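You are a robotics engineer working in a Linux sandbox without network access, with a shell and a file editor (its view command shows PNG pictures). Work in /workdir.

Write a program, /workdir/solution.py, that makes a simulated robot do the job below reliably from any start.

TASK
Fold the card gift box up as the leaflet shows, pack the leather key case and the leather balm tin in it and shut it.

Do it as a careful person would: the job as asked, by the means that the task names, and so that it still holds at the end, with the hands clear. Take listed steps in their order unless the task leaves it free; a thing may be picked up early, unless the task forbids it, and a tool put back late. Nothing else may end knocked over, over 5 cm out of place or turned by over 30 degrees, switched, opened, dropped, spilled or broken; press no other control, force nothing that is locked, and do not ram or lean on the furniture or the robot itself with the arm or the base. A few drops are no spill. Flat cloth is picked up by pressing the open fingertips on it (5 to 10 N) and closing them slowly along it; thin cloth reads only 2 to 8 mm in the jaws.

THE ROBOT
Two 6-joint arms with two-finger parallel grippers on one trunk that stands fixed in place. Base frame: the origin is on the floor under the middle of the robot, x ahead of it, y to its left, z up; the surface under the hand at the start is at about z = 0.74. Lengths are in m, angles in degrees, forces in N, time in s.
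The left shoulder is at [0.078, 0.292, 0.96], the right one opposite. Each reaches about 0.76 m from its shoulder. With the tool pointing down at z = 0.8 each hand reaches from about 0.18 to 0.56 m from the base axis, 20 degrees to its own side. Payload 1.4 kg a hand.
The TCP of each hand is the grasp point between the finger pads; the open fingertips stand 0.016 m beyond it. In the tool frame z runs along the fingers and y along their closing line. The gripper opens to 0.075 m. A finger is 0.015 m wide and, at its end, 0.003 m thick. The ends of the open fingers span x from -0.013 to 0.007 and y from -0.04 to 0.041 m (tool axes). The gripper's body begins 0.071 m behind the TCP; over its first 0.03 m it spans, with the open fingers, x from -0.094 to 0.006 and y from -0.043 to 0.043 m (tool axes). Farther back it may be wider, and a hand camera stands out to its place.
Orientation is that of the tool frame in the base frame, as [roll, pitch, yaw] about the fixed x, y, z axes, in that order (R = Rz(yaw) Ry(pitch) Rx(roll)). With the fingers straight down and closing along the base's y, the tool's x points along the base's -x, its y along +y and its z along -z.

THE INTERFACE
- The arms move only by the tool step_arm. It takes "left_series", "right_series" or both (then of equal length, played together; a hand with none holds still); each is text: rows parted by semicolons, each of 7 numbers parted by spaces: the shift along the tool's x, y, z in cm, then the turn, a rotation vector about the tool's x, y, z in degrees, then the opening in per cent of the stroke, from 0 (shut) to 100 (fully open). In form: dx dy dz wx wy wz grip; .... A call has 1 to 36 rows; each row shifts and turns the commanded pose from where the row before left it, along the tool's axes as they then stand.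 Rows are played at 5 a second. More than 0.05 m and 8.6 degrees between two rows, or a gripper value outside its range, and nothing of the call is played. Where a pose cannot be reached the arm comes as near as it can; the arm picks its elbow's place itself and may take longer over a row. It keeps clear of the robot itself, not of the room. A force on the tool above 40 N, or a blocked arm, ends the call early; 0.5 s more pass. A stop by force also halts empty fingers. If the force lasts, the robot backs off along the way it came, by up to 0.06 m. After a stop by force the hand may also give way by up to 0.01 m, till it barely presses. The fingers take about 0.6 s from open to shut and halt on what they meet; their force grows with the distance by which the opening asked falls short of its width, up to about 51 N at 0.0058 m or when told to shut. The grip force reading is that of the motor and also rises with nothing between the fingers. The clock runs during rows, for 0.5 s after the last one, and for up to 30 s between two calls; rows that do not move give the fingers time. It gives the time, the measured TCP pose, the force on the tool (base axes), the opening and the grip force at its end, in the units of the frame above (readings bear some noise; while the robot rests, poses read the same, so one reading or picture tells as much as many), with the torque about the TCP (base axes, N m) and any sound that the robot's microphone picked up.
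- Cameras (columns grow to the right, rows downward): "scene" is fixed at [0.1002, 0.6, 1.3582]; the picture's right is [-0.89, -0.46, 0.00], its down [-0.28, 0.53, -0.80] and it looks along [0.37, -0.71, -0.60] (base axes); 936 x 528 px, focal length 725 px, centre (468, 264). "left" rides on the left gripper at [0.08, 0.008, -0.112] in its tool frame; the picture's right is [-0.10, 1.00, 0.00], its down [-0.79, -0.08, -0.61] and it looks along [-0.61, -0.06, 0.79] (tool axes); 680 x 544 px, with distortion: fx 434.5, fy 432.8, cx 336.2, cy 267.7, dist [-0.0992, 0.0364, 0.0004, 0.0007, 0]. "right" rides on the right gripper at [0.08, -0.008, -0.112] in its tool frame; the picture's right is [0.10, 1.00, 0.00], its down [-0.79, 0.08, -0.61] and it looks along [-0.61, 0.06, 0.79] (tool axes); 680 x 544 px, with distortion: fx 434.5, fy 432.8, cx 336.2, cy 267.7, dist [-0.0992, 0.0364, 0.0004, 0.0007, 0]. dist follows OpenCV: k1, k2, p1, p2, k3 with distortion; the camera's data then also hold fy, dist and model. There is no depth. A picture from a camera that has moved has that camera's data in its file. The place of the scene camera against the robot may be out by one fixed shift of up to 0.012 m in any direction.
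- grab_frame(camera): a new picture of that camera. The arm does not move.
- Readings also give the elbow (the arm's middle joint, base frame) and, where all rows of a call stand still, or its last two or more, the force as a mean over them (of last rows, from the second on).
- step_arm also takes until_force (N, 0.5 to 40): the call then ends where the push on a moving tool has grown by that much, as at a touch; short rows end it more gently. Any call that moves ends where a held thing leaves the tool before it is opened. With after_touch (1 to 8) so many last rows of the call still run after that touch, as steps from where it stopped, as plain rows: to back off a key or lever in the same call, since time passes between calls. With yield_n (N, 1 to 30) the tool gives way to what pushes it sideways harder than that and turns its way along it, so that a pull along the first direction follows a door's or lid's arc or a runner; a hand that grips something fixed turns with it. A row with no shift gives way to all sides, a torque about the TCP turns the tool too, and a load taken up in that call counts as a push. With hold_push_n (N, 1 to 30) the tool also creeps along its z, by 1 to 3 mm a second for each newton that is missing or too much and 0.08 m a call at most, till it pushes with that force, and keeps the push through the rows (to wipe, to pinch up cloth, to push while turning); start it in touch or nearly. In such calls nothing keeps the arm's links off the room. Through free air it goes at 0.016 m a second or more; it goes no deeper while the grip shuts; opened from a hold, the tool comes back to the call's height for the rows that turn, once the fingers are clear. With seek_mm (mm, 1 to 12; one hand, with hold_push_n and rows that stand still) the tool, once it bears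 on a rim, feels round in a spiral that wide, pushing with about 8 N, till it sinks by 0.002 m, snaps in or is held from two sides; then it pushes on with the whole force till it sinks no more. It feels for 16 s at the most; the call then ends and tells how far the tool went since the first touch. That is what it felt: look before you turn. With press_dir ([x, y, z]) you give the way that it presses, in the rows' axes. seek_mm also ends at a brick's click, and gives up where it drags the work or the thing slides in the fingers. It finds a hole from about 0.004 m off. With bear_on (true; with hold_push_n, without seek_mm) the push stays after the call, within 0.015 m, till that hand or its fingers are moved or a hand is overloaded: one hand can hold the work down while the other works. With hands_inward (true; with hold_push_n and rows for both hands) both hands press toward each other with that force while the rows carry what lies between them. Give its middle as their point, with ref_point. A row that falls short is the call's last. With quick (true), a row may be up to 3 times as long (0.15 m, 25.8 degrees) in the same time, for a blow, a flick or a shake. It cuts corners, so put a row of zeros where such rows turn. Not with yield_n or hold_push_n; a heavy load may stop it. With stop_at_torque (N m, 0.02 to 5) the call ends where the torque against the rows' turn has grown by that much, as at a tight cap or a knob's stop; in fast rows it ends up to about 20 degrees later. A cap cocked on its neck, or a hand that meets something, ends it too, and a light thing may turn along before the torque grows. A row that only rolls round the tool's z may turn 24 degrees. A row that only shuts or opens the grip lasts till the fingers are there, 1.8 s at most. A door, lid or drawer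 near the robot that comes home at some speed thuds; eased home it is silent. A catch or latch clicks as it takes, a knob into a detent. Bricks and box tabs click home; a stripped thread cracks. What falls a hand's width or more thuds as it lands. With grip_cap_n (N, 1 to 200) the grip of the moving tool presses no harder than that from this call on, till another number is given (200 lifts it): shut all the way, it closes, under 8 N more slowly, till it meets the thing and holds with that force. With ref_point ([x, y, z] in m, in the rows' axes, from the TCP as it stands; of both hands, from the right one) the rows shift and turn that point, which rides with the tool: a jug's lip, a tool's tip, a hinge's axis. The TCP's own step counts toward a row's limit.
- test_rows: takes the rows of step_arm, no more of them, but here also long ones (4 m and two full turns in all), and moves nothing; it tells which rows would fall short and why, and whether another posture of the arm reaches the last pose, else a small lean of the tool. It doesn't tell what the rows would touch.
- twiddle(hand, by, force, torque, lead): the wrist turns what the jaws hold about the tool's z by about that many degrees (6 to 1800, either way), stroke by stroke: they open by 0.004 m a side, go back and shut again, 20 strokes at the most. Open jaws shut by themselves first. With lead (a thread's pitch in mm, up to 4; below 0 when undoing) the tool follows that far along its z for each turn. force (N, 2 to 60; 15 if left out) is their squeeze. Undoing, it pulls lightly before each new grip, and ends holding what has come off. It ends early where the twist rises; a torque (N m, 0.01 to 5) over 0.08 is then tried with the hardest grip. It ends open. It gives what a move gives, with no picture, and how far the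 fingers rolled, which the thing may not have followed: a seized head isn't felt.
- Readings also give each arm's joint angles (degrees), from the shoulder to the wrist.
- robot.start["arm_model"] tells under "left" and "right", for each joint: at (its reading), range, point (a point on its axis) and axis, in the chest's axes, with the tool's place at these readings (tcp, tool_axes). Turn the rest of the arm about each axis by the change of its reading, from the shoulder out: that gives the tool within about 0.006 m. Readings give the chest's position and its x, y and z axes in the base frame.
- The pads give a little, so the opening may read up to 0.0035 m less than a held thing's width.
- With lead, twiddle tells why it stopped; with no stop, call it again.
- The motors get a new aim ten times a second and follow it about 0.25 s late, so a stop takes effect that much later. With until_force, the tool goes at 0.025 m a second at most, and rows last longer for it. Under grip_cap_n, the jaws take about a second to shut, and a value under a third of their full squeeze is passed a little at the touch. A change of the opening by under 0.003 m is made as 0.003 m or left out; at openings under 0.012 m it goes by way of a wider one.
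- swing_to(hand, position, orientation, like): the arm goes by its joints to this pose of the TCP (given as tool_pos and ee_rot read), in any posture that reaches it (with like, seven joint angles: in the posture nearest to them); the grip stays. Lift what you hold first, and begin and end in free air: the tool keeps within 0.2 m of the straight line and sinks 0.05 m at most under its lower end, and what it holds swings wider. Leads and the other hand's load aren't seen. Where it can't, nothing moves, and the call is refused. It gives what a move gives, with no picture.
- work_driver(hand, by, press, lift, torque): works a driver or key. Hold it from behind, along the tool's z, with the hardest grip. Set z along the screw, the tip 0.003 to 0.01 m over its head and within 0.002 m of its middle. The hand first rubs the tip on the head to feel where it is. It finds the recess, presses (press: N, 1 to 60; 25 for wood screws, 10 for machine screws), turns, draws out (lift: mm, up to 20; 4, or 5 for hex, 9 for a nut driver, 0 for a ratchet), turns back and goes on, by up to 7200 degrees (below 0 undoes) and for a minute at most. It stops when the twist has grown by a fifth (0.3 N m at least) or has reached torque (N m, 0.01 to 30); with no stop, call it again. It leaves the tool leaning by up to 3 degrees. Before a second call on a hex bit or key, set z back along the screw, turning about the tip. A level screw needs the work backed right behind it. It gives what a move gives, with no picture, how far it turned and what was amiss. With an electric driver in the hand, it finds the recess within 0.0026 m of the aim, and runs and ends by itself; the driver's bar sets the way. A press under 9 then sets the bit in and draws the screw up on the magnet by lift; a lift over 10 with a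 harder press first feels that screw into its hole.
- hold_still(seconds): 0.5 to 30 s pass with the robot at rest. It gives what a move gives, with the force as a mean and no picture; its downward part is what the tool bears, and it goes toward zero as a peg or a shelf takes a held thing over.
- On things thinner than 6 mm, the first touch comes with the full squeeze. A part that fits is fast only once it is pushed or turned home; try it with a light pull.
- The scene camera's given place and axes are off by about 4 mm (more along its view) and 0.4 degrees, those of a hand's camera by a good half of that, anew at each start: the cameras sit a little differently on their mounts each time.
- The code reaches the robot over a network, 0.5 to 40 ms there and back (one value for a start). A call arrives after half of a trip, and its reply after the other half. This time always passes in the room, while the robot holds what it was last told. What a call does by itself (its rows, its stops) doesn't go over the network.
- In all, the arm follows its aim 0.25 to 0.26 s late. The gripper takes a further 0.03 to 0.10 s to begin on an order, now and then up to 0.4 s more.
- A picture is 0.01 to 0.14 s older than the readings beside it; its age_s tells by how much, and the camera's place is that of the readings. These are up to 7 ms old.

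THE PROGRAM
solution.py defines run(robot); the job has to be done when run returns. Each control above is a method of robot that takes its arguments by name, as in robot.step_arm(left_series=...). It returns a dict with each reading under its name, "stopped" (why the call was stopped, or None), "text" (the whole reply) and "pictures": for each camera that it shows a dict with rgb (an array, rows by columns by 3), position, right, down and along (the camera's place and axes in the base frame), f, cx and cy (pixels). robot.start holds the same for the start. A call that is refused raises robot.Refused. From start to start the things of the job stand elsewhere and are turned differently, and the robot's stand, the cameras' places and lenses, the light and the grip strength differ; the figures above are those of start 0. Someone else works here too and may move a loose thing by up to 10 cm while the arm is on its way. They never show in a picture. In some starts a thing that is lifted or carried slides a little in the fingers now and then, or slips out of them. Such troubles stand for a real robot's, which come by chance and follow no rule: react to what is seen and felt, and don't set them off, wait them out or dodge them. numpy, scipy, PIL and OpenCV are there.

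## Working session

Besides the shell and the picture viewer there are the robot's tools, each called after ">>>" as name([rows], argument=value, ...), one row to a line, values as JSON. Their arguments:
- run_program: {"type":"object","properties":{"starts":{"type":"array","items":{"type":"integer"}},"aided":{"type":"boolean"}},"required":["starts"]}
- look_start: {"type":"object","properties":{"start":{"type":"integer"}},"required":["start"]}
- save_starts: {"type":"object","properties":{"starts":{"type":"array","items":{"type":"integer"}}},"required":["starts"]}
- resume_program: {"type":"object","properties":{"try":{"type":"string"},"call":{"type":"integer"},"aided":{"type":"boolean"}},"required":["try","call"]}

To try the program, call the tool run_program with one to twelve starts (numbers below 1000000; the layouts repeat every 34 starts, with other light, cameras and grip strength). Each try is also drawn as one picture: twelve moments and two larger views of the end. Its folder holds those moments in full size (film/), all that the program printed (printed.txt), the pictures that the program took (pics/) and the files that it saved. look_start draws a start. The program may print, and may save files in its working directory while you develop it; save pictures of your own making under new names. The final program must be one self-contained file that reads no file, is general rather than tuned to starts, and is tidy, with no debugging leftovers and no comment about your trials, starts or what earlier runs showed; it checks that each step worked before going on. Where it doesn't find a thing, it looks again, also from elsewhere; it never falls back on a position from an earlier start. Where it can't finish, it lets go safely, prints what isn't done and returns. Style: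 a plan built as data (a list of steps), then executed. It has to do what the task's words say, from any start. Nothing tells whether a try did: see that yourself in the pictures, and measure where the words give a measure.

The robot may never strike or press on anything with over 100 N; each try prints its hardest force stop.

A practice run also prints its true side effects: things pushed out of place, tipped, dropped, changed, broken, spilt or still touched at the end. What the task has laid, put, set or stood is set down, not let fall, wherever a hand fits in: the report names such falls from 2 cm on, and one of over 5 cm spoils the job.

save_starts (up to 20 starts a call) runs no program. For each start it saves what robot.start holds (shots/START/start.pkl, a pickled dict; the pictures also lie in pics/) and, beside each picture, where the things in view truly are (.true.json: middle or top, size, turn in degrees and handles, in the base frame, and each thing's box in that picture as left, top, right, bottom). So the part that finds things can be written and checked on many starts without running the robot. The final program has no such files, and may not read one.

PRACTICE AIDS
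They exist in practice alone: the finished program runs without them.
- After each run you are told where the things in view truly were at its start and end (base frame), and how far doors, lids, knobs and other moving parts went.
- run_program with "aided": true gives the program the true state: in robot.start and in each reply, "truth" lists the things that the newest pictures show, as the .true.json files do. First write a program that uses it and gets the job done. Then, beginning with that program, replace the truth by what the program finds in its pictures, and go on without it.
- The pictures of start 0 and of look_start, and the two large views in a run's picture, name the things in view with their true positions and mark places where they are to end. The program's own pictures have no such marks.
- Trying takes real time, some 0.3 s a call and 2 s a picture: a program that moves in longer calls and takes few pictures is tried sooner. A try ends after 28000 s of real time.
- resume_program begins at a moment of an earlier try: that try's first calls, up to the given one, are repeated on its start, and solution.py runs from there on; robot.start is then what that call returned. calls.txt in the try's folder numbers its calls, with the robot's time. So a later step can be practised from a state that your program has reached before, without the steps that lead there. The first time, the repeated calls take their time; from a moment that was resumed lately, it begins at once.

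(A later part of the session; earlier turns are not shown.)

```bash
cd /workdir; cat src/a_geo.py src/b_arm.py
```

```text
"""Folds the card gift box, packs the key case and the balm tin in it and shuts it.

Lengths are in mm, angles in degrees, forces in N. Poses are 4 x 4 matrices; the pose
of a hand is that of the point between its fingertips, with the tool's axes.
"""
import re
from collections import namedtuple

import cv2
import numpy as np
from numpy.linalg import inv, norm
from scipy.spatial import cKDTree

TABLE = 740.0
X, Y, Z = np.eye(3)


class Failure(Exception):
    """A step that could not be done."""


# ---------------------------------------------------------------- geometry

def sin(degrees):
    return np.sin(np.radians(degrees))


def cos(degrees):
    return np.cos(np.radians(degrees))


def bearing(x, y):
    return np.degrees(np.arctan2(y, x))


def wrap(degrees):
    return (degrees + 180) % 360 - 180


def ramp(values, low, high):
    return np.clip((values - low) / (high - low), 0, 1)


def unit(v):
    v = np.asarray(v, float)
    return v / (norm(v, axis=-1, keepdims=True) + 1e-12)


def pose(point, axes=None):
    T = np.eye(4)
    T[:3, 3] = point
    if axes is not None:
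        T[:3, :3] = axes
    return T


def shift(x=0.0, y=0.0, z=0.0):
    return pose((x, y, z))


def twist(v):
    """The pose for a shift and a rotation vector."""
    return pose(v[:3], cv2.Rodrigues(np.radians(np.asarray(v[3:6], float)))[0])


def untwist(T):
    R = T[:3, :3]
    axis = np.array([R[2, 1] - R[1, 2], R[0, 2] - R[2, 0], R[1, 0] - R[0, 1]])
    if np.trace(R) < -0.9:
        return np.r_[T[:3, 3], np.degrees(cv2.Rodrigues(R)[0].ravel())]
    return np.r_[T[:3, 3], unit(axis) * bearing(np.trace(R) - 1, norm(axis))]


def turn(axis, degrees, about=(0, 0, 0)):
    R = cv2.Rodrigues(np.radians(degrees) * np.asarray(axis, float))[0]
    return pose(about - R @ about, R)


def carry(T, points):
    return np.asarray(points, float) @ T[:3, :3].T + T[:3, 3]


def blend(A, B, share):
    step = untwist(inv(A) @ B)
    return A @ twist(step * share)


def apart(A, B):
    step = untwist(inv(A) @ B)
    return norm(step[:3]), norm(step[3:])


def on_table(x, y, yaw=0.0, height=0.0):
    return shift(x, y, TABLE + height) @ turn(Z, yaw)


def yaw_of(T):
    return bearing(T[0, 0], T[1, 0])


def hand_pose(tip, heading, dip=0.0, roll=0.0):
    """Fingers down at tip, the camera toward heading; dip lowers the camera, roll leans the hand to its own +y."""
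    return pose(tip) @ turn(Z, heading) @ turn(X, 180 + roll) @ turn(Y, -dip)


def block(xs, ys, zs):
    return np.array([(x, y, z) for x in xs for y in ys for z in zs], float)


# ---------------------------------------------------------------- the arms

SIGN = {'left': 1.0, 'right': -1.0}
UPPER_ARM, FOREARM, FOREARM_BEND, WRIST = 264.0, 252.2, 13.76, 73.9
TIP_BEYOND_TCP = 15.0
WRIST_IN_HAND = np.array([-43.9, 0.0, -166.4 - TIP_BEYOND_TCP])
LIMITS = np.array([[-148, 173], [-88, 118], [2, 175], [-88, 88], [2, 178], [-118, 118]], float)
STROKE = 75.0
SQUEEZE = 200           # the grip cap that sets no limit
LINK_MASSES = [(1, (0, 0, 132), 1.2), (2, (-50, 0, 120), 1.0), (3, (0, 0, 60), 0.45),
               (4, (0, 0, 20), 0.4), (5, (0, 0, 80), 0.6)]
STIFFNESS = np.array([80, 80, 80, 15, 10, 10.0])            # of the joints' servos, N m / rad
MOST_GIVE = 21.0                                            # the turn by which the hand may trail its command
LAG = np.array([0.25, 0.5, 0.35, 0.24, 0.26, 0.24])         # by which friction holds a joint back
SAG = np.array([0, 0.048, 0.025, 0.71, 0, 0])               # unread bend under gravity, degrees / N m
SLACK = np.array([-0.14, -0.02, -0.01, -0.025, -0.04, -0.04])
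FLAW_SPREAD = np.array([1, 1, 1, 4, 1, 4, .5, .5, .5, .25, .25, .25, 15, 15, 4])

Aim = namedtuple('Aim', 'pose gap push')


def shoulder(side):
    return np.array([60.0, 300.0 * SIGN[side], 960.0])


def link_poses(side, q):
    s = SIGN[side]
    steps = [pose(shoulder(side)) @ turn(Z, -s * q[0]),
             shift(20) @ turn(Y, q[1]),
             shift(z=UPPER_ARM) @ turn(Y, q[2]),
             shift(-FOREARM * sin(FOREARM_BEND), 0, FOREARM * cos(FOREARM_BEND)) @ turn(Y, q[3]),
             shift(z=WRIST) @ turn(X, -s * (q[4] - 90)),
             turn(Z, -s * q[5]),
             pose(-WRIST_IN_HAND)]
    links = steps[:1]
    for step in steps[1:]:
        links.append(links[-1] @ step)
    return links


def solve_joints(side, T):
    """The joint angles for a pose of the hand, and the reach that is left over."""
    s = SIGN[side]
    w = carry(T, WRIST_IN_HAND) - shoulder(side)
    azimuth = bearing(w[0], w[1])
    R = (turn(Z, -azimuth) @ T)[:3, :3]
    pitch = bearing(R[2, 2], R[0, 2]) % 360
    lean = np.degrees(np.arcsin(np.clip(-R[1, 2], -1, 1)))
    out, up = np.hypot(w[0], w[1]) - 20 - WRIST * sin(pitch), w[2] - WRIST * cos(pitch)
    span = np.hypot(out, up)
    bend = np.degrees(np.arccos(np.clip((span**2 - UPPER_ARM**2 - FOREARM**2) / (2 * UPPER_ARM * FOREARM), -1, 1)))
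    lift = bearing(up, out) - bearing(UPPER_ARM + FOREARM * cos(bend), FOREARM * sin(bend))
    elbow = bend + FOREARM_BEND
    q = np.array([-s * azimuth, lift, elbow, pitch - lift - elbow, 90 - s * lean, -s * bearing(R[1, 1], R[1, 0])])
    return q, UPPER_ARM + FOREARM - 4 - span


def sag(side, q):
    links = link_poses(side, q)
    torque = [sum(0.00981 * mass * (carry(links[k], middle) - links[j][:3, 3]) @ links[0][:3, 0]
                  for k, middle, mass in LINK_MASSES if k >= j) for j in range(6)]
    return SAG * torque


def lens_mount(side):
    s = SIGN[side]
    right, along = np.array([-0.0971 * s, 0.9953, 0.0011]), np.array([-0.6099, -0.0594 * s, 0.7902])
    u, _, v = np.linalg.svd(np.array([right, np.cross(along, right), along]).T)
    return pose([79.0, 7.9 * s, -112.2 - TIP_BEYOND_TCP], u @ v)


def rows_needed(side, start, end):
    """How many rows a step of the hand takes. Near the table the joints go slowly, since they lag unevenly."""
    length, angle = apart(start @ shift(z=-TIP_BEYOND_TCP), end @ shift(z=-TIP_BEYOND_TCP))
    swing = np.abs(solve_joints(side, end)[0] - solve_joints(side, start)[0])[1:4].max()
    return int(np.ceil(max(length / 47, angle / 8.3, swing / np.interp(end[2, 3] - TABLE, (110, 170), (4, 8)), 1)))


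def read_pose(reply, side):
    roll, pitch, yaw = reply[side + '_ee_rot']
    return (pose(np.array(reply[side + '_tool_pos']) * 1000) @ turn(Z, yaw) @ turn(Y, pitch) @ turn(X, roll)
            @ shift(z=TIP_BEYOND_TCP))


class Arm:
    """One arm: what it reads, what it was told, and how it differs from its readings.

    flaws holds the offsets of the six joints, the fingertips, the camera's turn and the shoulder.
    """

    def __init__(self, side, reply):
        self.side = side
        self.flaws, self.lens = np.zeros(15), np.zeros(3)
        self.q = solve_joints(side, read_pose(reply, side))[0]
        self.slack, self.trim = np.zeros(6), np.zeros(6)
        self.asked_gap = STROKE
        self.note(reply)
        self.told, self.adrift = self.read, False
        self.stay()

    def note(self, reply):
        self.joints = reply[self.side + '_joint angles']
        self.read = read_pose(reply, self.side)
        q = solve_joints(self.side, self.read)[0]
        self.slack = np.clip(self.slack + (q - self.q) / 0.3, -1, 1)
        self.q = q
        self.force = np.array(reply.get(self.side + '_mean force', reply[self.side + '_ft_force']))
        self.gap = reply[self.side + '_finger_gap'] * 1000
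        self.squeeze = reply[self.side + '_grip_force']

    def stay(self):
        """Takes the place where the arm has stopped for its aim."""
        self.goal, self.lead = self.q, np.zeros(6)
        self.aim = Aim(self.pose_at(self.q), self.asked_gap, np.zeros(6))

    def pose_at(self, q, bend=None, flaws=None):
        flaws = self.flaws if flaws is None else flaws
        bend = sag(self.side, q) if bend is None else bend
        return pose(flaws[12:]) @ link_poses(self.side, q + flaws[:6] + bend)[-1] @ pose(flaws[6:9] + 1.6 * X)

    @property
    def bend(self):
        return sag(self.side, self.q) + SLACK * self.slack

    @property
    def pose(self):
        return self.pose_at(self.q, self.bend)

    @property
    def lack(self):
        return apart(self.pose, self.aim.pose)[0]

    def mount(self, flaws=None):
        flaws = self.flaws if flaws is None else flaws
        return pose(self.lens) @ lens_mount(self.side) @ twist(np.r_[0, 0, 0, flaws[9:12]])

    def joints_for(self, T):
        """The readings at which the hand truly has this pose, and the margin to the joints' limits and to full stretch."""
        q, reach = solve_joints(self.side, pose(-self.flaws[12:]) @ T @ pose(-self.flaws[6:9] - 1.6 * X))
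        q = q - self.flaws[:6] - sag(self.side, q)
        return q, min(0.4 * reach, (q - LIMITS[:, 0]).min(), (LIMITS[:, 1] - q).min())

    def tell(self, aim):
        """The pose to command, so that the soft joints reach the aim and exert its push."""
        q = self.joints_for(aim.pose)[0]
        self.lead = np.clip(self.lead + (q - self.goal) / 0.1, -1, 1)
        self.trim = self.trim * np.exp(-np.abs(q - self.goal).max() / 25)
        self.goal, self.aim, self.asked_gap = q, aim, aim.gap
        links, s = link_poses(self.side, q), SIGN[self.side]
        axes = [-s * links[0][:3, 2], links[1][:3, 1], links[2][:3, 1], links[3][:3, 1],
                -s * links[4][:3, 0], -s * links[5][:3, 2]]
        torque = np.array([axis @ (np.cross(links[6][:3, 3] - link[:3, 3], aim.push[:3]) + aim.push[3:])
                           for axis, link in zip(axes, links)]) / 1000
        give = np.degrees(torque / STIFFNESS)
        give *= MOST_GIVE / max(np.hypot(give[1:4].sum(), give[4]), MOST_GIVE)
        told = q + LAG * self.lead + self.trim + give
        self.told = link_poses(self.side, np.clip(told, LIMITS[:, 0] + 0.5, LIMITS[:, 1] - 0.5))[-1]
        return self.told


class Way:
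    """The aims that one hand is to go through, one to a row, built leg by leg."""

    def __init__(self, arm):
        self.arm, self.aims, self.last = arm, [], arm.aim

    def add(self, T=None, gap=None, push=None):
        """push is a force in the base frame, with or without a torque (N mm) about the fingertips."""
        push = self.last.push if push is None else np.r_[push, 0, 0, 0][:6]
        self.last = Aim(self.last.pose if T is None else T, self.last.gap if gap is None else gap, push)
        self.aims.append(self.last)
        return self

    def to(self, T=None, gap=None, push=None, step=30.0, swivel=7.0, rows=1):
        """Goes straight to a pose, while the push changes evenly."""
        start, T = self.last, self.last.pose if T is None else T
        push = start.push if push is None else np.r_[push, 0, 0, 0][:6]
        length, angle = apart(start.pose, T)
        rows = int(np.ceil(max(length / step, angle / swivel, rows)))
        for share in np.arange(1, rows + 1) / rows:
            self.add(blend(start.pose, T, share), gap, start.push + (push - start.push) * share)
        return self

    def by(self, offset, **how):
        return self.to(pose(offset) @ self.last.pose, **how)

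    def swing(self, T, gap=None, step=38.0):
        """Goes to a pose by the joints."""
        start, end = self.arm.joints_for(self.last.pose)[0], self.arm.joints_for(T)[0]
        length, angle = apart(self.last.pose, T)
        rows = int(np.ceil(max(np.abs(end - start).max() / 7, length / step, angle / 7.5, 1)))
        for share in np.arange(1, rows) / rows:
            self.add(self.arm.pose_at(start + (end - start) * share), gap, (0, 0, 0))
        return self.add(T, gap, (0, 0, 0))

    def wait(self, rows, gap=None):
        return self.to(gap=gap, rows=rows)


class Rig:
    """The robot with its two arms."""

    def __init__(self, robot):
        self.robot = robot
        self.arms = {side: Arm(side, robot.start) for side in SIGN}
        self.left, self.right = self.arms['left'], self.arms['right']
        self.heard = ''

    def note(self, reply):
        self.heard += reply['text']
        for arm in self.arms.values():
            arm.note(reply)

    def play(self, *ways, carrying=False, **options):
        """Plays the ways together. Unless they are carrying, it goes on where the fingers lose touch with the card."""
        ways = {way.arm.side: way for way in ways}
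        at = {side: arm.told for side, arm in self.arms.items()}
        stops = []
        for i in range(max(len(way.aims) for way in ways.values())):
            for way in ways.values():
                if i < len(way.aims):
                    way.arm.tell(way.aims[i])
            stops.append({side: (arm.told, arm.asked_gap) for side, arm in self.arms.items()})
        moving = list(ways)
        for _ in range(8):
            stopped, done = self.send(at, stops, moving, options)
            for arm in self.arms.values():
                arm.adrift |= bool(stopped)
            if carrying or 'held thing' not in (stopped or ''):
                break
            at, moving = {side: arm.read for side, arm in self.arms.items()}, list(SIGN)
            stops = [stops[done]] * 2 + stops[done:]
        if stopped:
            for side, arm in self.arms.items():
                told, arm.asked_gap = stops[done][side]
                arm.told = told if stopped == 'out of reach' else arm.read
                arm.stay()
            raise Failure('the robot stopped early (%s)' % stopped)

    def send(self, at, stops, sides, options):
        """Sends the rows from one commanded pose through the stops. Returns why and at which stop it ended early."""
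        rows, owners = {side: [] for side in sides}, []
        for i, stop in enumerate(stops):
            parts = max(rows_needed(side, at[side], stop[side][0]) for side in sides)
            for side in sides:
                poses = [blend(at[side], stop[side][0], k / parts) @ shift(z=-TIP_BEYOND_TCP) for k in range(parts + 1)]
                for A, B in zip(poses, poses[1:]):
                    row = np.r_[untwist(inv(A) @ B) * [.1, .1, .1, 1, 1, 1], np.clip(stop[side][1] / STROKE * 100, 0, 100)]
                    rows[side].append(' '.join('%.4f' % v for v in row))
            owners += [i] * parts
            at = {side: stop[side][0] for side in sides}
        cuts = np.linspace(0, len(owners), int(np.ceil(len(owners) / 36)) + 1).astype(int)
        for first, last in zip(cuts, cuts[1:]):
            reply = self.robot.step_arm(**{side + '_series': '; '.join(rows[side][first:last]) for side in sides}, **options)
            self.note(reply)
            stopped = reply['stopped'] or ('out of reach' if 'out of reach' in reply['text'] else None)
            if stopped:
                row = re.search(r'row (\d+)', stopped)
                return stopped, owners[min(first + int(row[1]), last) - 1 if row else last - 1]
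        return None, len(stops)

    def settle(self, *arms, within=1.0):
        """In free air: takes up what the hands still lack of their aims."""
        for _ in range(3):
            off = [arm for arm in arms if arm.lack > within]
            if not off:
                break
            for arm in off:
                if arm.lack > 18:
                    raise Failure('something is in the way of the %s hand' % arm.side)
                lack = arm.goal - arm.q
                back = (lack * arm.lead < 0) & (np.abs(lack) > 0.08)
                arm.lead = np.where(back, np.sign(lack), arm.lead)
                arm.trim = arm.trim + np.clip(lack, -1.5, 1.5) * np.where(back, 0.5, 0.9)
            self.play(*[Way(arm).wait(2) for arm in off])

    def realign(self, arm):
        """In free air: sets the commanded pose anew, which since a stop is known only roughly."""
        if arm.adrift:
            T = arm.told @ shift(z=-TIP_BEYOND_TCP)
            orientation = [bearing(T[2, 2], T[2, 1]), bearing(np.hypot(T[0, 0], T[1, 0]), -T[2, 0]), yaw_of(T)]
            self.note(self.robot.swing_to(hand=arm.side, position=(T[:3, 3] / 1000).tolist(),
                                          orientation=[float(angle) for angle in orientation], like=list(arm.joints)))
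            arm.adrift = False

    def rest(self, seconds):
        self.note(self.robot.hold_still(seconds=seconds))

    def picture(self, camera):
        return self.robot.grab_frame(camera=camera)['pictures'][camera]
```

```bash
cd /workdir; for s in 106 108 119; do echo == $s; python3 dev/brief.py 057_start$s "fold the other side" "turn the front" | cut -c1-150 | grep -v "relieve\|back_off" | head -50; done
```

```text
== 106
== 057_start106
STEP fold the other side up call 135 t=305 09:22:01
 137 take_wall:2 R[-87 0 26] a[-2 0 4] F[-2 0 0] g2.1/52 | 435 -199 177 
 138 carry_box:7 R[-85 1 27] a[1 -2 3] F[3 8 1] g2.1/52 | 452 -34 138 
 139 let_go:1 R[-89 10 78] a[3 -1 -4] F[3 3 0] g45.5/0 | 452 -32 137 
 chose grip:1 R (180, 20, 0) room 24
 141 look R m0.000 s5086 451 -29 137 s+=2 | err [3 -1] -0.1 s+=0 m0.000 
 chose grip:1 R (180, 20, 0) room 23
 142 prise:11 R[116 2 5] a[-1 -3 3] F[1 6 0] g75.0/0 | 452 -32 137 
 146 prise:14 R[112 4 -1] a[2 -5 2] F[1 0 23] g75.0/0 | 452 -32 137 
 STOP 147 stopped in row 1 (right hand): the force on the tool passed its limit at 40 N (the readings are from after the stop); the commanded pose is 
 147 prise:17 R[111 0 4] a[1 0 0] F[1 -1 2] g72.0/1 | 452 -31 137 
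PRINT Trying to fold the other side up: the robot stopped early (stopped in row 1 (right hand): the force on the tool passed its limit at 40 N (the re
 158 look L m0.000 s4640 451 -27 137 s+=-1 s-=91 | err [0 -2] -0.1 s+=0 s-=87 m0.000 
 chose grip:1 R (180, 20, 0) room 22
 161 look R m0.000 s5115 449 -27 137 s+=3 | err [2 0] -0.1 s+=0 m0.000 
 chose grip:1 R (180, 20, 0) room 24
 162 prise:11 R[113 1 7] a[0 -2 2] F[0 -3 0] g75.0/0 | 450 -28 138 
 164 prise:14 R[112 1 1] a[1 -1 0] F[3 1 21] g74.7/0 | 450 -28 138 
 165 prise:17 R[109 1 2] a[-2 -2 0] F[3 1 21] g65.1/8 | 449 -27 138 
 166 prise:25 R[103 0 13] a[0 -1 1] F[4 4 21] g62.1/8 | 449 -27 138 s+=29 
 167 prise:33 R[111 0 1] a[-1 -1 1] F[3 2 21] g72.9/0 | 449 -27 138 s+=9 
 168 prise:17 R[109 0 2] a[-3 -1 0] F[3 3 21] g63.3/11 | 449 -27 138 
 169 prise:25 R[104 0 13] a[0 -1 2] F[4 3 21] g57.7/9 | 449 -27 138 s+=38 
 170 prise:33 R[114 0 1] a[-4 -1 0] F[3 2 22] g72.5/0 | 449 -27 138 s+=14 
 171 prise:34 R[113 -1 32] a[-2 0 0] F[0 3 -3] g72.9/0 | 449 -27 138 
 173 look R m0.000 s5055 447 -24 138 s+=16 | err [3 -1] -0.1 s+=14 m0.000 
 chose grip:1 R (180, 20, 0) room 24
 174 stand_up:10 R[116 2 29] a[-2 -3 1] F[-1 5 2] g72.9/0 | 449 -27 138 
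 178 stand_up:18 R[90 2 42] a[-3 4 -4] F[1 1 2] g2.1/38 | 452 -21 138 s+=89 
 179 overbend:10 R[57 1 24] a[-1 3 -4] F[6 4 8] g3.0/42 | 455 -24 139 s+=144 fe+=-13 be+=-13 
 181 overbend:15 R[93 3 68] a[0 -1 -2] F[0 1 -3] g45.3/0 | 453 -26 138 s+=86 fe+=-10 be+=-10 
 183 look R m0.000 s4751 451 -24 138 s+=89 | err [3 0] 0.1 s+=86 m0.000 
== 108
== 057_start108
STEP fold the other side up call 115 t=250 09:20:01
 117 take_wall:2 L[-87 -16 29] a[0 1 1] F[1 -7 0] g2.0/53 | 437 -204 213 
 118 carry_box:7 L[-83 -12 26] a[-1 0 4] F[7 -3 1] g2.0/52 | 447 -18 181 
 119 let_go:1 L[-85 -40 66] a[-1 0 0] F[-9 4 1] g45.0/0 | 446 -19 180 
 121 look L m0.000 s6622 445 -18 180 | err [1 -1] -0.5 m0.000 
 123 take_wall:2 R[-85 17 29] a[1 -2 1] F[0 0 1] g2.2/53 | 448 -18 180 
 124 carry_box:7 R[-83 20 27] a[2 0 3] F[-2 -3 0] g2.2/53 | 450 -31 137 s-=90 
 125 let_go:1 R[-85 38 70] a[3 -1 1] F[-2 -5 0] g44.9/0 | 450 -31 137 s-=88 
 chose grip:1 R (180, 20, 25) room 21
 127 look R m0.000 s5970 447 -30 137 s+=3 | err [3 1] 0.1 s+=0 m0.000 
 chose grip:1 R (180, 20, 0) room 25
 128 prise:11 R[113 2 6] a[1 -1 2] F[0 1 2] g74.8/0 | 450 -31 137 
 132 prise:14 R[117 5 1] a[-3 -4 1] F[0 0 25] g74.6/0 | 450 -31 137 
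 STOP 133 stopped in row 5 (right hand): the force on the tool passed its limit at 40 N (the readings are from after the stop); the commanded pose is 
 133 prise:17 R[111 0 6] a[-1 0 0] F[5 0 28] g65.8/0 | 448 -30 137 
PRINT Trying to fold the other side up: the robot stopped early (stopped in row 5 (right hand): the force on the tool passed its limit at 40 N (the re
 144 look L m0.000 s4682 455 -36 136 s+=0 s-=91 | err [1 0] -0.0 s+=1 s-=87 m0.000 
 chose grip:1 R (180, 20, 0) room 25
 147 look R m0.000 s6089 451 -36 136 s+=3 | err [3 2] -0.0 s+=1 m0.000 
 chose grip:1 R (180, 20, 0) room 25
 148 prise:11 R[115 5 7] a[0 -3 2] F[-1 -1 1] g74.8/0 | 455 -37 136 
 150 prise:14 R[116 4 2] a[-1 -2 0] F[1 3 22] g74.6/0 | 455 -37 136 
 151 prise:17 R[111 4 2] a[-4 -2 0] F[3 -1 22] g64.1/13 | 453 -35 136 
 152 prise:25 R[105 5 14] a[0 -2 1] F[3 3 21] g61.7/10 | 453 -35 136 s+=28 
 153 prise:33 R[113 4 2] a[-2 -2 0] F[1 3 24] g71.3/0 | 453 -35 136 s+=9 
 154 prise:17 R[110 4 2] a[-5 -2 0] F[4 0 22] g62.4/13 | 452 -33 136 
 155 prise:25 R[106 3 14] a[-2 -1 1] F[4 3 21] g58.2/9 | 452 -34 136 s+=37 
 156 prise:33 R[115 3 2] a[-5 -2 0] F[3 4 22] g71.0/0 | 452 -34 136 s+=14 
 157 prise:34 R[115 2 34] a[-2 0 -3] F[0 7 0] g75.0/0 | 454 -36 136 
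 159 look R m0.000 s6035 450 -35 136 s+=16 | err [4 2] -0.0 s+=14 m0.000 
 chose grip:1 R (180, 20, 0) room 25
 160 stand_up:10 R[114 5 29] a[1 -2 1] F[-1 2 2] g75.0/0 | 454 -36 136 
 165 stand_up:18 R[92 4 43] a[0 0 -5] F[0 -1 3] g2.0/53 | 457 -36 136 s+=88 
 166 overbend:10 R[56 4 25] a[0 1 -4] F[5 5 9] g2.6/53 | 458 -37 136 s+=144 fe+=-14 be+=-14 
 168 overbend:15 R[95 4 68] a[0 0 -1] F[-1 6 -2] g44.8/0 | 457 -37 136 s+=86 fe+=-11 be+=-12 
 170 look R m0.001 s5395 453 -37 136 s+=89 | err [3 3] -0.0 s+=86 m0.000 
== 119
== 057_start119
STEP fold the other side up call 98 t=223 09:20:19
 99 take_wall:2 R[-87 37 28] a[-3 0 2] F[2 1 0] g2.2/50 | 439 -128 177 s-=88 
 100 carry_box:7 R[-86 37 28] a[2 -1 2] F[-3 -6 0] g2.2/50 | 410 -31 137 
 101 let_go:1 R[-84 38 76] a[-1 -1 -1] F[2 8 -3] g45.1/0 | 410 -31 137 s-=86 
 chose grip:1 R (180, 20, 25) room 25
 103 look R m0.000 s5884 409 -32 137 s+=1 | err [0 1] -0.3 s+=0 m0.000 
 chose grip:1 R (180, 20, 25) room 25
 104 prise:11 R[113 -23 8] a[-2 -2 0] F[0 -1 2] g75.1/0 | 410 -31 137 
 108 prise:14 R[110 -18 1] a[1 -7 0] F[0 2 26] g74.8/0 | 410 -31 137 
 STOP 109 stopped in row 6 (right hand): the force on the tool passed its limit at 40 N (the readings are from after the stop); the commanded pose is 
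 109 prise:17 R[108 -22 5] a[-1 0 0] F[4 2 25] g62.9/0 | 409 -30 137 
PRINT Trying to fold the other side up: the robot stopped early (stopped in row 6 (right hand): the force on the tool passed its limit at 40 N (the re
 120 look L m0.000 s4635 417 -37 136 s+=1 s-=89 | err [-1 -1] -0.2 s+=1 s-=85 m0.000 
 chose grip:1 R (180, 20, 0) room 25
 123 look R m0.000 s6026 414 -37 136 s+=1 | err [1 1] -0.3 s+=1 m0.000 
 chose grip:1 R (180, 20, 0) room 25
 124 prise:11 R[112 1 6] a[0 -1 2] F[0 -2 1] g75.1/0 | 415 -37 136 
 128 prise:14 R[112 3 3] a[0 -3 -1] F[0 0 23] g74.8/0 | 415 -37 136 
 129 prise:17 R[106 3 2] a[-2 -2 -1] F[2 2 20] g63.7/13 | 414 -35 136 
 130 prise:25 R[101 2 14] a[2 -2 1] F[3 3 22] g61.0/8 | 414 -35 136 s+=28 
 131 prise:33 R[109 2 2] a[0 -2 -1] F[1 2 23] g71.8/0 | 414 -35 136 s+=9 
 132 prise:17 R[106 2 3] a[-3 -2 -1] F[3 0 21] g61.8/12 | 413 -34 136 
 133 prise:25 R[108 2 13] a[-6 -1 1] F[3 3 20] g48.1/6 | 413 -34 136 s+=34 
 134 prise:33 R[121 2 4] a[-13 -1 -2] F[3 4 22] g70.7/0 | 413 -34 136 s+=13 
 135 prise:34 R[115 0 32] a[-5 2 -1] F[1 4 1] g74.8/0 | 414 -35 136 
 137 look R m0.000 s6010 412 -35 136 s+=14 | err [1 1] -0.0 s+=13 m0.000 
 chose grip:1 R (180, 20, 0) room 25
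 138 stand_up:10 R[114 2 28] a[-1 -1 2] F[0 0 4] g74.8/0 | 414 -35 136 
 141 stand_up:18 R[102 1 41] a[-10 2 -2] F[2 0 2] g6.2/16 | 419 -37 135 s+=71 
 142 overbend:10 R[53 1 25] a[2 4 -5] F[3 4 9] g2.7/50 | 419 -34 136 s+=143 fe+=-12 be+=-12 
 144 overbend:15 R[90 3 68] a[1 1 -2] F[0 -4 -2] g45.6/0 | 417 -34 136 s+=86 fe+=-10 be+=-10 
 146 look R m0.000 s5387 416 -34 136 s+=88 | err [1 1] -0.1 s+=86 m0.000 
```

```bash
cd /workdir; cat src/c_box.py src/d_see.py
```

```text
# ---------------------------------------------------------------- the box

# The box's frame lies in the middle of the base's card, with y toward the lid.
# A panel hangs on its parent by a hinge; out is the way from the hinge over the flat panel.
Panel = namedtuple('Panel', 'parent hinge out outline')
CARD = 3.0
MIDDLES = {'base': 0.0, 'back': 190.0}          # the y of the middle of the box's footing, by the panel that it rests on


def both_halves(half):
    return half + [(-x, y) for x, y in half[::-1]]


PANELS = {
    'base': Panel(None, None, None, both_halves([(86.5, -66.5), (86.5, 66.5)])),
    'front': Panel('base', (0, -66.5), (0, -1), both_halves([(88, -117.5), (88, -66.5)])),
    'top': Panel('front', (0, -117.5), (0, -1), both_halves([(84.3, -124.5), (84.3, -121), (88, -121), (88, -117.5)])),
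    'inner': Panel('top', (0, -124.5), (0, -1), both_halves(
        [(30.5, -175.8), (32, -178.7), (64.5, -178.7), (66, -175.8), (81.2, -175.8), (84.1, -124.5)])),
    'back': Panel('base', (0, 66.5), (0, 1), both_halves([(87, 66.5), (87, 118)])),
    'lid': Panel('back', (0, 118), (0, 1), both_halves([(83, 118), (83, 240.5)])),
    'flap': Panel('lid', (0, 240.5), (0, 1), both_halves([(77.5, 240.5), (65.5, 283.5)])),
}
for _mark, _s in (('+', 1), ('-', -1)):
    for _name, _parent, _hinge, _out, _outline in (
            ('side', 'base', (86.5, 0), (1, 0), [(86.5, -65.5), (138, -65.5), (138, 64), (86.5, 64)]),
            ('front ear', 'side' + _mark, (113, -63.5), (0, -1),
             [(90.4, -125.3), (126, -125.3), (136.2, -106), (136.2, -63.5), (90.4, -63.5)]),
            ('back ear', 'side' + _mark, (113, 63.5), (0, 1),
             [(90.5, 63.5), (136.2, 63.5), (136.2, 102), (126, 121), (90.5, 121)]),
            ('wing', 'lid', (82.5, 195), (1, 0),
             [(82.5, 124), (88, 124.8), (94.2, 127.2), (100.3, 132.1), (107.5, 140.1), (116.5, 153.7),
              (125.4, 170), (125.4, 218), (82.5, 233)])):
        PANELS[_name + _mark] = Panel(_parent, (_hinge[0] * _s, _hinge[1]), (_out[0] * _s, _out[1]),
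                                      [(x * _s, y) for x, y in _outline][::_s])
OUTLINES = {name: np.c_[panel.outline, np.zeros(len(panel.outline))] for name, panel in PANELS.items()}


class Box:
    """Where the box lies, how far each of its creases is bent, and which panel rests on the table."""

    def __init__(self, place, angles=None, resting='base'):
        self.place, self.resting = place, resting
        self.angles = dict.fromkeys(list(PANELS)[1:], 0.0) | (angles or {})

    def at(self, place, resting=None):
        return Box(place, self.angles, resting or self.resting)

    def bent(self, angles):
        return Box(self.place, self.angles | angles, self.resting)

    def panels(self):
        poses = {'base': np.eye(4)}
        for name, angle in self.angles.items():
            parent, hinge, out, _ = PANELS[name]
            poses[name] = poses[parent] @ turn((out[1], -out[0], 0), angle, np.array([*hinge, 0.0]))
        ground = self.place @ inv(poses[self.resting])
        return {name: ground @ T for name, T in poses.items()}

    def outlines(self):
        return [carry(T, OUTLINES[name]) for name, T in self.panels().items()]

    def corners(self):
        return np.vstack(self.outlines())

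    @property
    def middle(self):
        return carry(self.place, (0, MIDDLES[self.resting], 0))

    @property
    def top(self):
        return self.corners()[:, 2].max() - TABLE

    @property
    def tilt(self):
        return self.angles['back'] if self.resting == 'back' else 0.0

    def crease(self, name):
        """A frame on the crease, fixed to the parent: x along it, y out over the flat panel, z up from it."""
        parent, hinge, out, _ = PANELS[name]
        return self.panels()[parent] @ shift(*hinge) @ turn(Z, bearing(*out) - 90)


def box_at(x, y, yaw):
    return on_table(x, y, yaw, CARD / 2)


# ---------------------------------------------------------------- seeing

FINGER = np.array([(x, y, z) for x0, x1, thick, z in ((-5, 5, 2.3, 0), (-9, 6, 2.6, -3), (-30, 6, 6.3, -27),
                                                      (-75, 6, 22, -70), (-94, 6, 22, -86))
                   for x in (x0, x1) for y in (0, thick)], float)
FINGER_EDGES = [((5.7, 2.3, -2.7), (6.2, 6.35, -27.2), 14), ((4.7, 0.6, -0.2), (4.7, 2.0, -0.2), 8),
                ((2.7, 0, -0.2), (-4.3, 0, -0.2), 6), ((-9.2, 0, -3.2), (-24.1, 0, -22.2), 14)]
FAR_SEARCH = (50, 40, 30, 20, 12, 8, 5, 3, 3)         # how far to look for an edge, round by round, in pixels
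SLOTS = [[(x0, -64), (x0, -59.4), (x1, -59.4), (x1, -64)] for x0, x1 in ((29.5, 66), (-66, -29.5))]


def hand_parts(side, gap):
    """Convex parts that make up a hand: the fingers, the body, the wrist, the camera's arm and the camera."""
    finger, y = FINGER + (0, gap / 2, 0), 8 * SIGN[side]
    return [finger, finger * (1, -1, 1), block((-94, 6), (-43, 43), (-116, -86)),
            block((-75, -13), (-31, 31), (-215, -116)), block((0, 85), (y - 9, y + 9), (-143, -127)),
            block((68, 100), (y - 15, y + 15), (-149, -115))]


def arm_parts(side, hand, gap):
    """Convex parts that make up an arm, in the base frame."""
    links = link_poses(side, solve_joints(side, hand)[0])
    return [carry(hand, part) for part in hand_parts(side, gap)] + [
        carry(links[1], block((-45, 45), (-45, 45), (-40, 300))), carry(links[2], block((-95, -5), (-40, 40), (0, 270))),
        carry(links[3], block((-45, 45), (-40, 40), (-30, 110)))]


def filled(part):
    """A convex part's corners and points between them."""
    first, second = np.triu_indices(len(part), 1)
    return np.vstack([part] + [part[first] + share * (part[second] - part[first]) for share in (.25, .5, .75)])


class View:
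    """A picture, the pose of its camera, and a mask of what the robot hides in it.

    redness counts from the tint of the table's wood; pale is 1 where something of a less red hue shows, such as
    card in light or shade. The wood's hue is the one that is common and has much that is paler beside it.
    """

    def __init__(self, picture, camera):
        self.rgb = picture['rgb']
        self.focal = np.array([picture['f'], picture.get('fy', picture['f'])])
        self.centre = np.array([picture['cx'], picture['cy']]) - 0.5
        self.distortion = np.array(picture.get('dist', np.zeros(5)), float)
        self.camera = camera
        self.hidden = np.zeros(self.rgb.shape[:2], np.uint8)
        red, self.light, blue = cv2.split(cv2.GaussianBlur(self.rgb.astype(np.float32), (0, 0), 0.8))
        tint = cv2.GaussianBlur(np.log((red + 3) / (self.light + 3)), (0, 0), 0.8)
        hue = tint - 0.6 * cv2.GaussianBlur(np.log((self.light + 3) / (blue + 3)), (0, 0), 0.8)
        counts, hues = np.histogram(hue[self.light > 22], 45, (-0.15, 0.3))
        paler = np.convolve(counts, [0] * 9 + [1] * 9)[:len(counts)]
        wood = hues[(np.convolve(counts, (1, 2, 3, 2, 1), 'same') * paler).argmax()] + 0.005
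        self.redness = tint - np.median(tint[abs(hue - wood) < 0.02])
        self.pale = ramp(wood - hue, 0.05, 0.105)

    def project(self, points, camera=None):
        seen = carry(inv(self.camera if camera is None else camera), points)
        flat = seen[..., :2] / np.maximum(seen[..., 2:], 1.0)
        r2 = np.minimum((flat**2).sum(-1, keepdims=True), 2.0)
        k1, k2 = self.distortion[:2]
        return flat * (1 + k1 * r2 + k2 * r2**2) * self.focal + self.centre

    def rays(self, pixels):
        bent = flat = (np.asarray(pixels, float) - self.centre) / self.focal
        k1, k2 = self.distortion[:2]
        for _ in range(6):
            r2 = np.minimum((flat**2).sum(-1, keepdims=True), 2.0)
            flat = bent / (1 + k1 * r2 + k2 * r2**2)
        return unit(np.concatenate([flat, np.ones_like(flat[..., :1])], -1) @ self.camera[:3, :3].T)

    def at(self, image, points):
        """What a layer of the picture holds where these points show; NaN where they don't."""
        pixels = self.project(points)
        shown = (sample(self.hidden, pixels, 1) == 0) & (carry(inv(self.camera), points)[..., 2] > 40)
        return np.where(shown, sample(image, pixels), np.nan)

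    def hide(self, parts, margin):
        mask = np.zeros_like(self.hidden)
        for part in parts:
            points = filled(part)
            ahead = points[carry(inv(self.camera), points)[:, 2] > 15]
            if len(ahead) > 2:
                cv2.fillConvexPoly(mask, cv2.convexHull(self.project(ahead).clip(-5000, 5000).astype(np.int32)), 1)
        self.hidden |= cv2.dilate(mask, np.ones((2 * margin + 1,) * 2, np.uint8))


def sample(image, pixels, outside=None):
    pixels = pixels.astype(np.float32)
    if outside is None:
        return cv2.remap(image, pixels[..., 0], pixels[..., 1], cv2.INTER_LINEAR, borderMode=cv2.BORDER_REPLICATE)
    return cv2.remap(image, pixels[..., 0], pixels[..., 1], cv2.INTER_NEAREST, borderValue=outside)


def nearest_edges(image, hidden, pixels, normals, reach, falling, least):
    """Looks along each normal for an edge; where falling is set, only for one from bright to dark."""
    steps = np.arange(-reach - 2, reach + 3)
    line = pixels[:, None] + steps[None, :, None] * normals[:, None]
    values, masked = sample(image, line), sample(hidden, line, 1)[:, 1:-1] > 0
    slope = values[:, :-2] - values[:, 2:]
    slope = np.where(falling[:, None], slope, np.abs(slope))
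    peak = (slope[:, 1:-1] >= slope[:, :-2]) & (slope[:, 1:-1] > slope[:, 2:]) & ~masked[:, 1:-1]
    score = np.where(peak, np.minimum(slope[:, 1:-1], 2.5 * least[:, None]) * (1 - 0.5 * np.abs(steps[2:-2]) / reach), 0)
    row, best = np.arange(len(pixels)), score.argmax(1) + 1
    a, b, c = slope[row, best - 1], slope[row, best], slope[row, best + 1]
    offset = steps[1:-1][best] + 0.5 * (a - c) / np.minimum(a - 2 * b + c, -1e-6)
    return offset, (score.max(1) > 0) & (b > least) & ~masked[:, reach + 1]


def outline_points(outline, spacing=4.0):
    """Points along a polygon that runs counterclockwise, and their outward normals."""
    corners, points, normals = np.array(outline, float), [], []
    for a, b in zip(corners, np.roll(corners, -1, 0)):
        length, along = norm(b - a), unit(b - a)
        if length >= 4:
            for run in np.linspace(1.5, length - 1.5, max(2, int(length / spacing))):
                points.append([*(a + along * run), 0])
                normals.append([along[1], -along[0], 0])
    return np.array(points), np.array(normals)


def rim_points():
    rims = [(name, panel.outline) for name, panel in PANELS.items()] + [('base', slot) for slot in SLOTS]
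    found = [outline_points(outline) for _, outline in rims]
    owner = np.concatenate([[list(PANELS).index(name)] * len(points) for (name, _), (points, _) in zip(rims, found)])
    in_slot = np.arange(len(owner)) >= sum(len(points) for points, _ in found[:len(PANELS)])
    return np.vstack([points for points, _ in found]), np.vstack([normals for _, normals in found]), owner, in_slot


RIM, RIM_NORMAL, RIM_OWNER, IN_SLOT = rim_points()
HULLS = [outline_points(cv2.convexHull(np.float32(panel.outline))[:, 0], 1000) for panel in PANELS.values()]


def ranges_to_card(box, origin, rays):
    """How far each ray goes to each panel."""
    ranges = []
    for T, (points, normals) in zip(box.panels().values(), HULLS):
        start, ways = carry(inv(T), origin), rays @ T[:3, :3]
        nearest = np.full(len(rays), np.inf)
        for face in (-CARD / 2, CARD / 2):
            far = (face - start[2]) / np.where(np.abs(ways[:, 2]) < 1e-6, 1e-6, ways[:, 2])
            inside = ((start + far[:, None] * ways) @ normals.T < (points * normals).sum(1)).all(1) & (far > 0)
            nearest = np.where(inside, np.minimum(nearest, far), nearest)
        ranges.append(nearest)
    return np.array(ranges)


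Edges = namedtuple('Edges', 'owner local pixels normals bare')


def place_points(box, owner, local):
    T = np.array(list(box.panels().values()))[owner]
    return np.einsum('nij,nj->ni', T[:, :3, :3], local) + T[:, :3, 3]


def visible_edges(view, box, camera, clear=2.0):
    """The box's outlines as a camera would see them; bare marks those with no card behind them."""
    eye = camera[:3, 3]
    eyes = np.array([carry(inv(T), eye) for T in box.panels().values()])[RIM_OWNER] - RIM
    rim_shows = ((eyes * RIM_NORMAL).sum(1) > 0) & ~IN_SLOT
    level = np.sign(eyes[:, 2:]) * np.where(rim_shows, -1, 1)[:, None] * Z
    local = RIM + level * CARD / 2
    along = np.cross(Z, RIM_NORMAL)
    across = unit(np.cross(eyes, along))
    across *= np.sign((across * (RIM_NORMAL + level * ~IN_SLOT[:, None])).sum(1, keepdims=True))
    points = place_points(box, RIM_OWNER, local)
    distance = norm(points - eye, axis=1)
    beside = place_points(box, RIM_OWNER, local + across * (clear * distance / view.focal[0])[:, None])
    ranges = ranges_to_card(box, eye, unit(beside - eye))
    ranges[RIM_OWNER, np.arange(len(RIM))] = np.inf
    behind = ranges.min(0) - distance
    pixels = view.project(points, camera)
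    tangents = view.project(place_points(box, RIM_OWNER, local + along), camera) - pixels
    normals = unit(tangents[:, ::-1] * (1, -1))
    normals *= np.sign((normals * (view.project(beside, camera) - pixels)).sum(1, keepdims=True))
    shown = (behind > 14) & (sample(view.hidden, pixels[None], 1)[0] == 0) & (carry(inv(camera), points)[:, 2] > 40)
    return Edges(RIM_OWNER[shown], local[shown], pixels[shown], normals[shown], np.isinf(behind[shown]))


Fit = namedtuple('Fit', 'box camera share scatter')


def fit_box(view, box, place_spread, camera_spread, angle_spreads, reaches):
    """Moves the box, its creases and the camera, each within its spread, till the box's edges meet the picture's.

    share tells how many of the edges that should show were met; scatter is the covariance of
    the box's place (3), the camera's (6) and the creases.
    """
    names = list(angle_spreads)
    spread = np.array([place_spread[0]] * 2 + [place_spread[1]] + [camera_spread[0]] * 3 + [camera_spread[1]] * 3
                      + list(angle_spreads.values()), float)

    def state(x):
        place = box.place @ shift(x[0], x[1]) @ turn(Z, x[2])
        return (box.at(place).bent({name: box.angles[name] + by for name, by in zip(names, x[9:])}),
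                view.camera @ twist(x[3:9]))

    x, image = np.zeros(len(spread)), view.light / max(np.percentile(view.light, 85), 20)
    for reach in reaches:
        now, camera = state(x)
        edges = visible_edges(view, now, camera, 2.0 if reach < 6 else 8.0)
        if len(edges.owner) < 30:
            return Fit(box, view.camera, 0.0, np.diag(spread**2))
        offset, found = nearest_edges(image, view.hidden, edges.pixels, edges.normals, reach, edges.bare,
                                      np.where(edges.bare, 0.1, 0.04))
        slopes = []
        for step in np.eye(len(x)) * 0.01:
            moved, eye = state(x + step)
            pixels = view.project(place_points(moved, edges.owner, edges.local), eye)
            slopes.append(((pixels - edges.pixels) * edges.normals).sum(1) / 0.01)
        slopes, change = np.array(slopes).T, np.zeros(len(x))
        trust = found * np.where(edges.bare, 1.0, 0.25) / (0.4 * reach)**2
        for tight in (0.6, 0.6, 0.3, 0.2, 0.2, 0.2):
            weight = trust / (1 + ((offset - slopes @ change) / (reach * tight))**2)
            normal = slopes.T @ (slopes * weight[:, None]) + np.diag(spread**-2)
            change = np.linalg.solve(normal, slopes.T @ (weight * offset) - x / spread**2)
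        x = x + change
    met = found & (np.abs(offset - slopes @ change) < 1.5)
    return Fit(*state(x), met[edges.bare].sum() / max(edges.bare.sum(), 60), inv(normal))


def lens_offset(views, side, gap):
    """How far the camera sits off its given place, from where the fingers show in all its views."""
    points, along = [], []
    for mirror in ((1, 1, 1), (1, -1, 1)):
        for a, b, count in FINGER_EDGES:
            points += list((np.linspace(a, b, count) + (0, gap / 2, 0)) * mirror)
            along += [unit(np.subtract(b, a)) * mirror] * count
    points, along = np.array(points), np.array(along)
    middles = np.outer(np.sign(points[:, 1]), (0, gap / 2 + 1, 0)) - 15 * Z
    view, red = views[0], np.percentile([view.rgb[..., 0] for view in views], 85, axis=0)
    image = -0.7 * np.log(cv2.GaussianBlur(red.astype(np.float32), (0, 0), 0.8) + 25)
    moved, everywhere = np.zeros(3), np.ones(len(points), bool)
    for reach in (28, 16, 8, 4, 3):
        camera = pose(moved) @ lens_mount(side)
        pixels = view.project(points, camera)
        normals = unit((view.project(points + 0.1 * along, camera) - pixels)[:, ::-1] * (1, -1))
        normals *= np.sign((normals * (pixels - view.project(middles, camera))).sum(1, keepdims=True))
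        offset, found = nearest_edges(image, np.zeros_like(view.hidden), pixels, normals, reach, everywhere,
                                      0.12 * everywhere)
        if found.sum() < 20:
            return np.zeros(3)
        slopes = np.array([((view.project(points - 0.01 * step, camera) - pixels) * normals).sum(1) / 0.01
                           for step in np.eye(3)]).T
        change = np.zeros(3)
        for tight in (0.6, 0.6, 0.2, 0.2, 0.2, 0.2):
            weight = found / (1 + ((offset - slopes @ change) / (reach * tight))**2)
            change = np.linalg.solve(slopes.T @ (slopes * weight[:, None]) + np.eye(3) * (reach / 50)**2,
                                     slopes.T @ (weight * offset))
        moved = moved + change
    return moved
```

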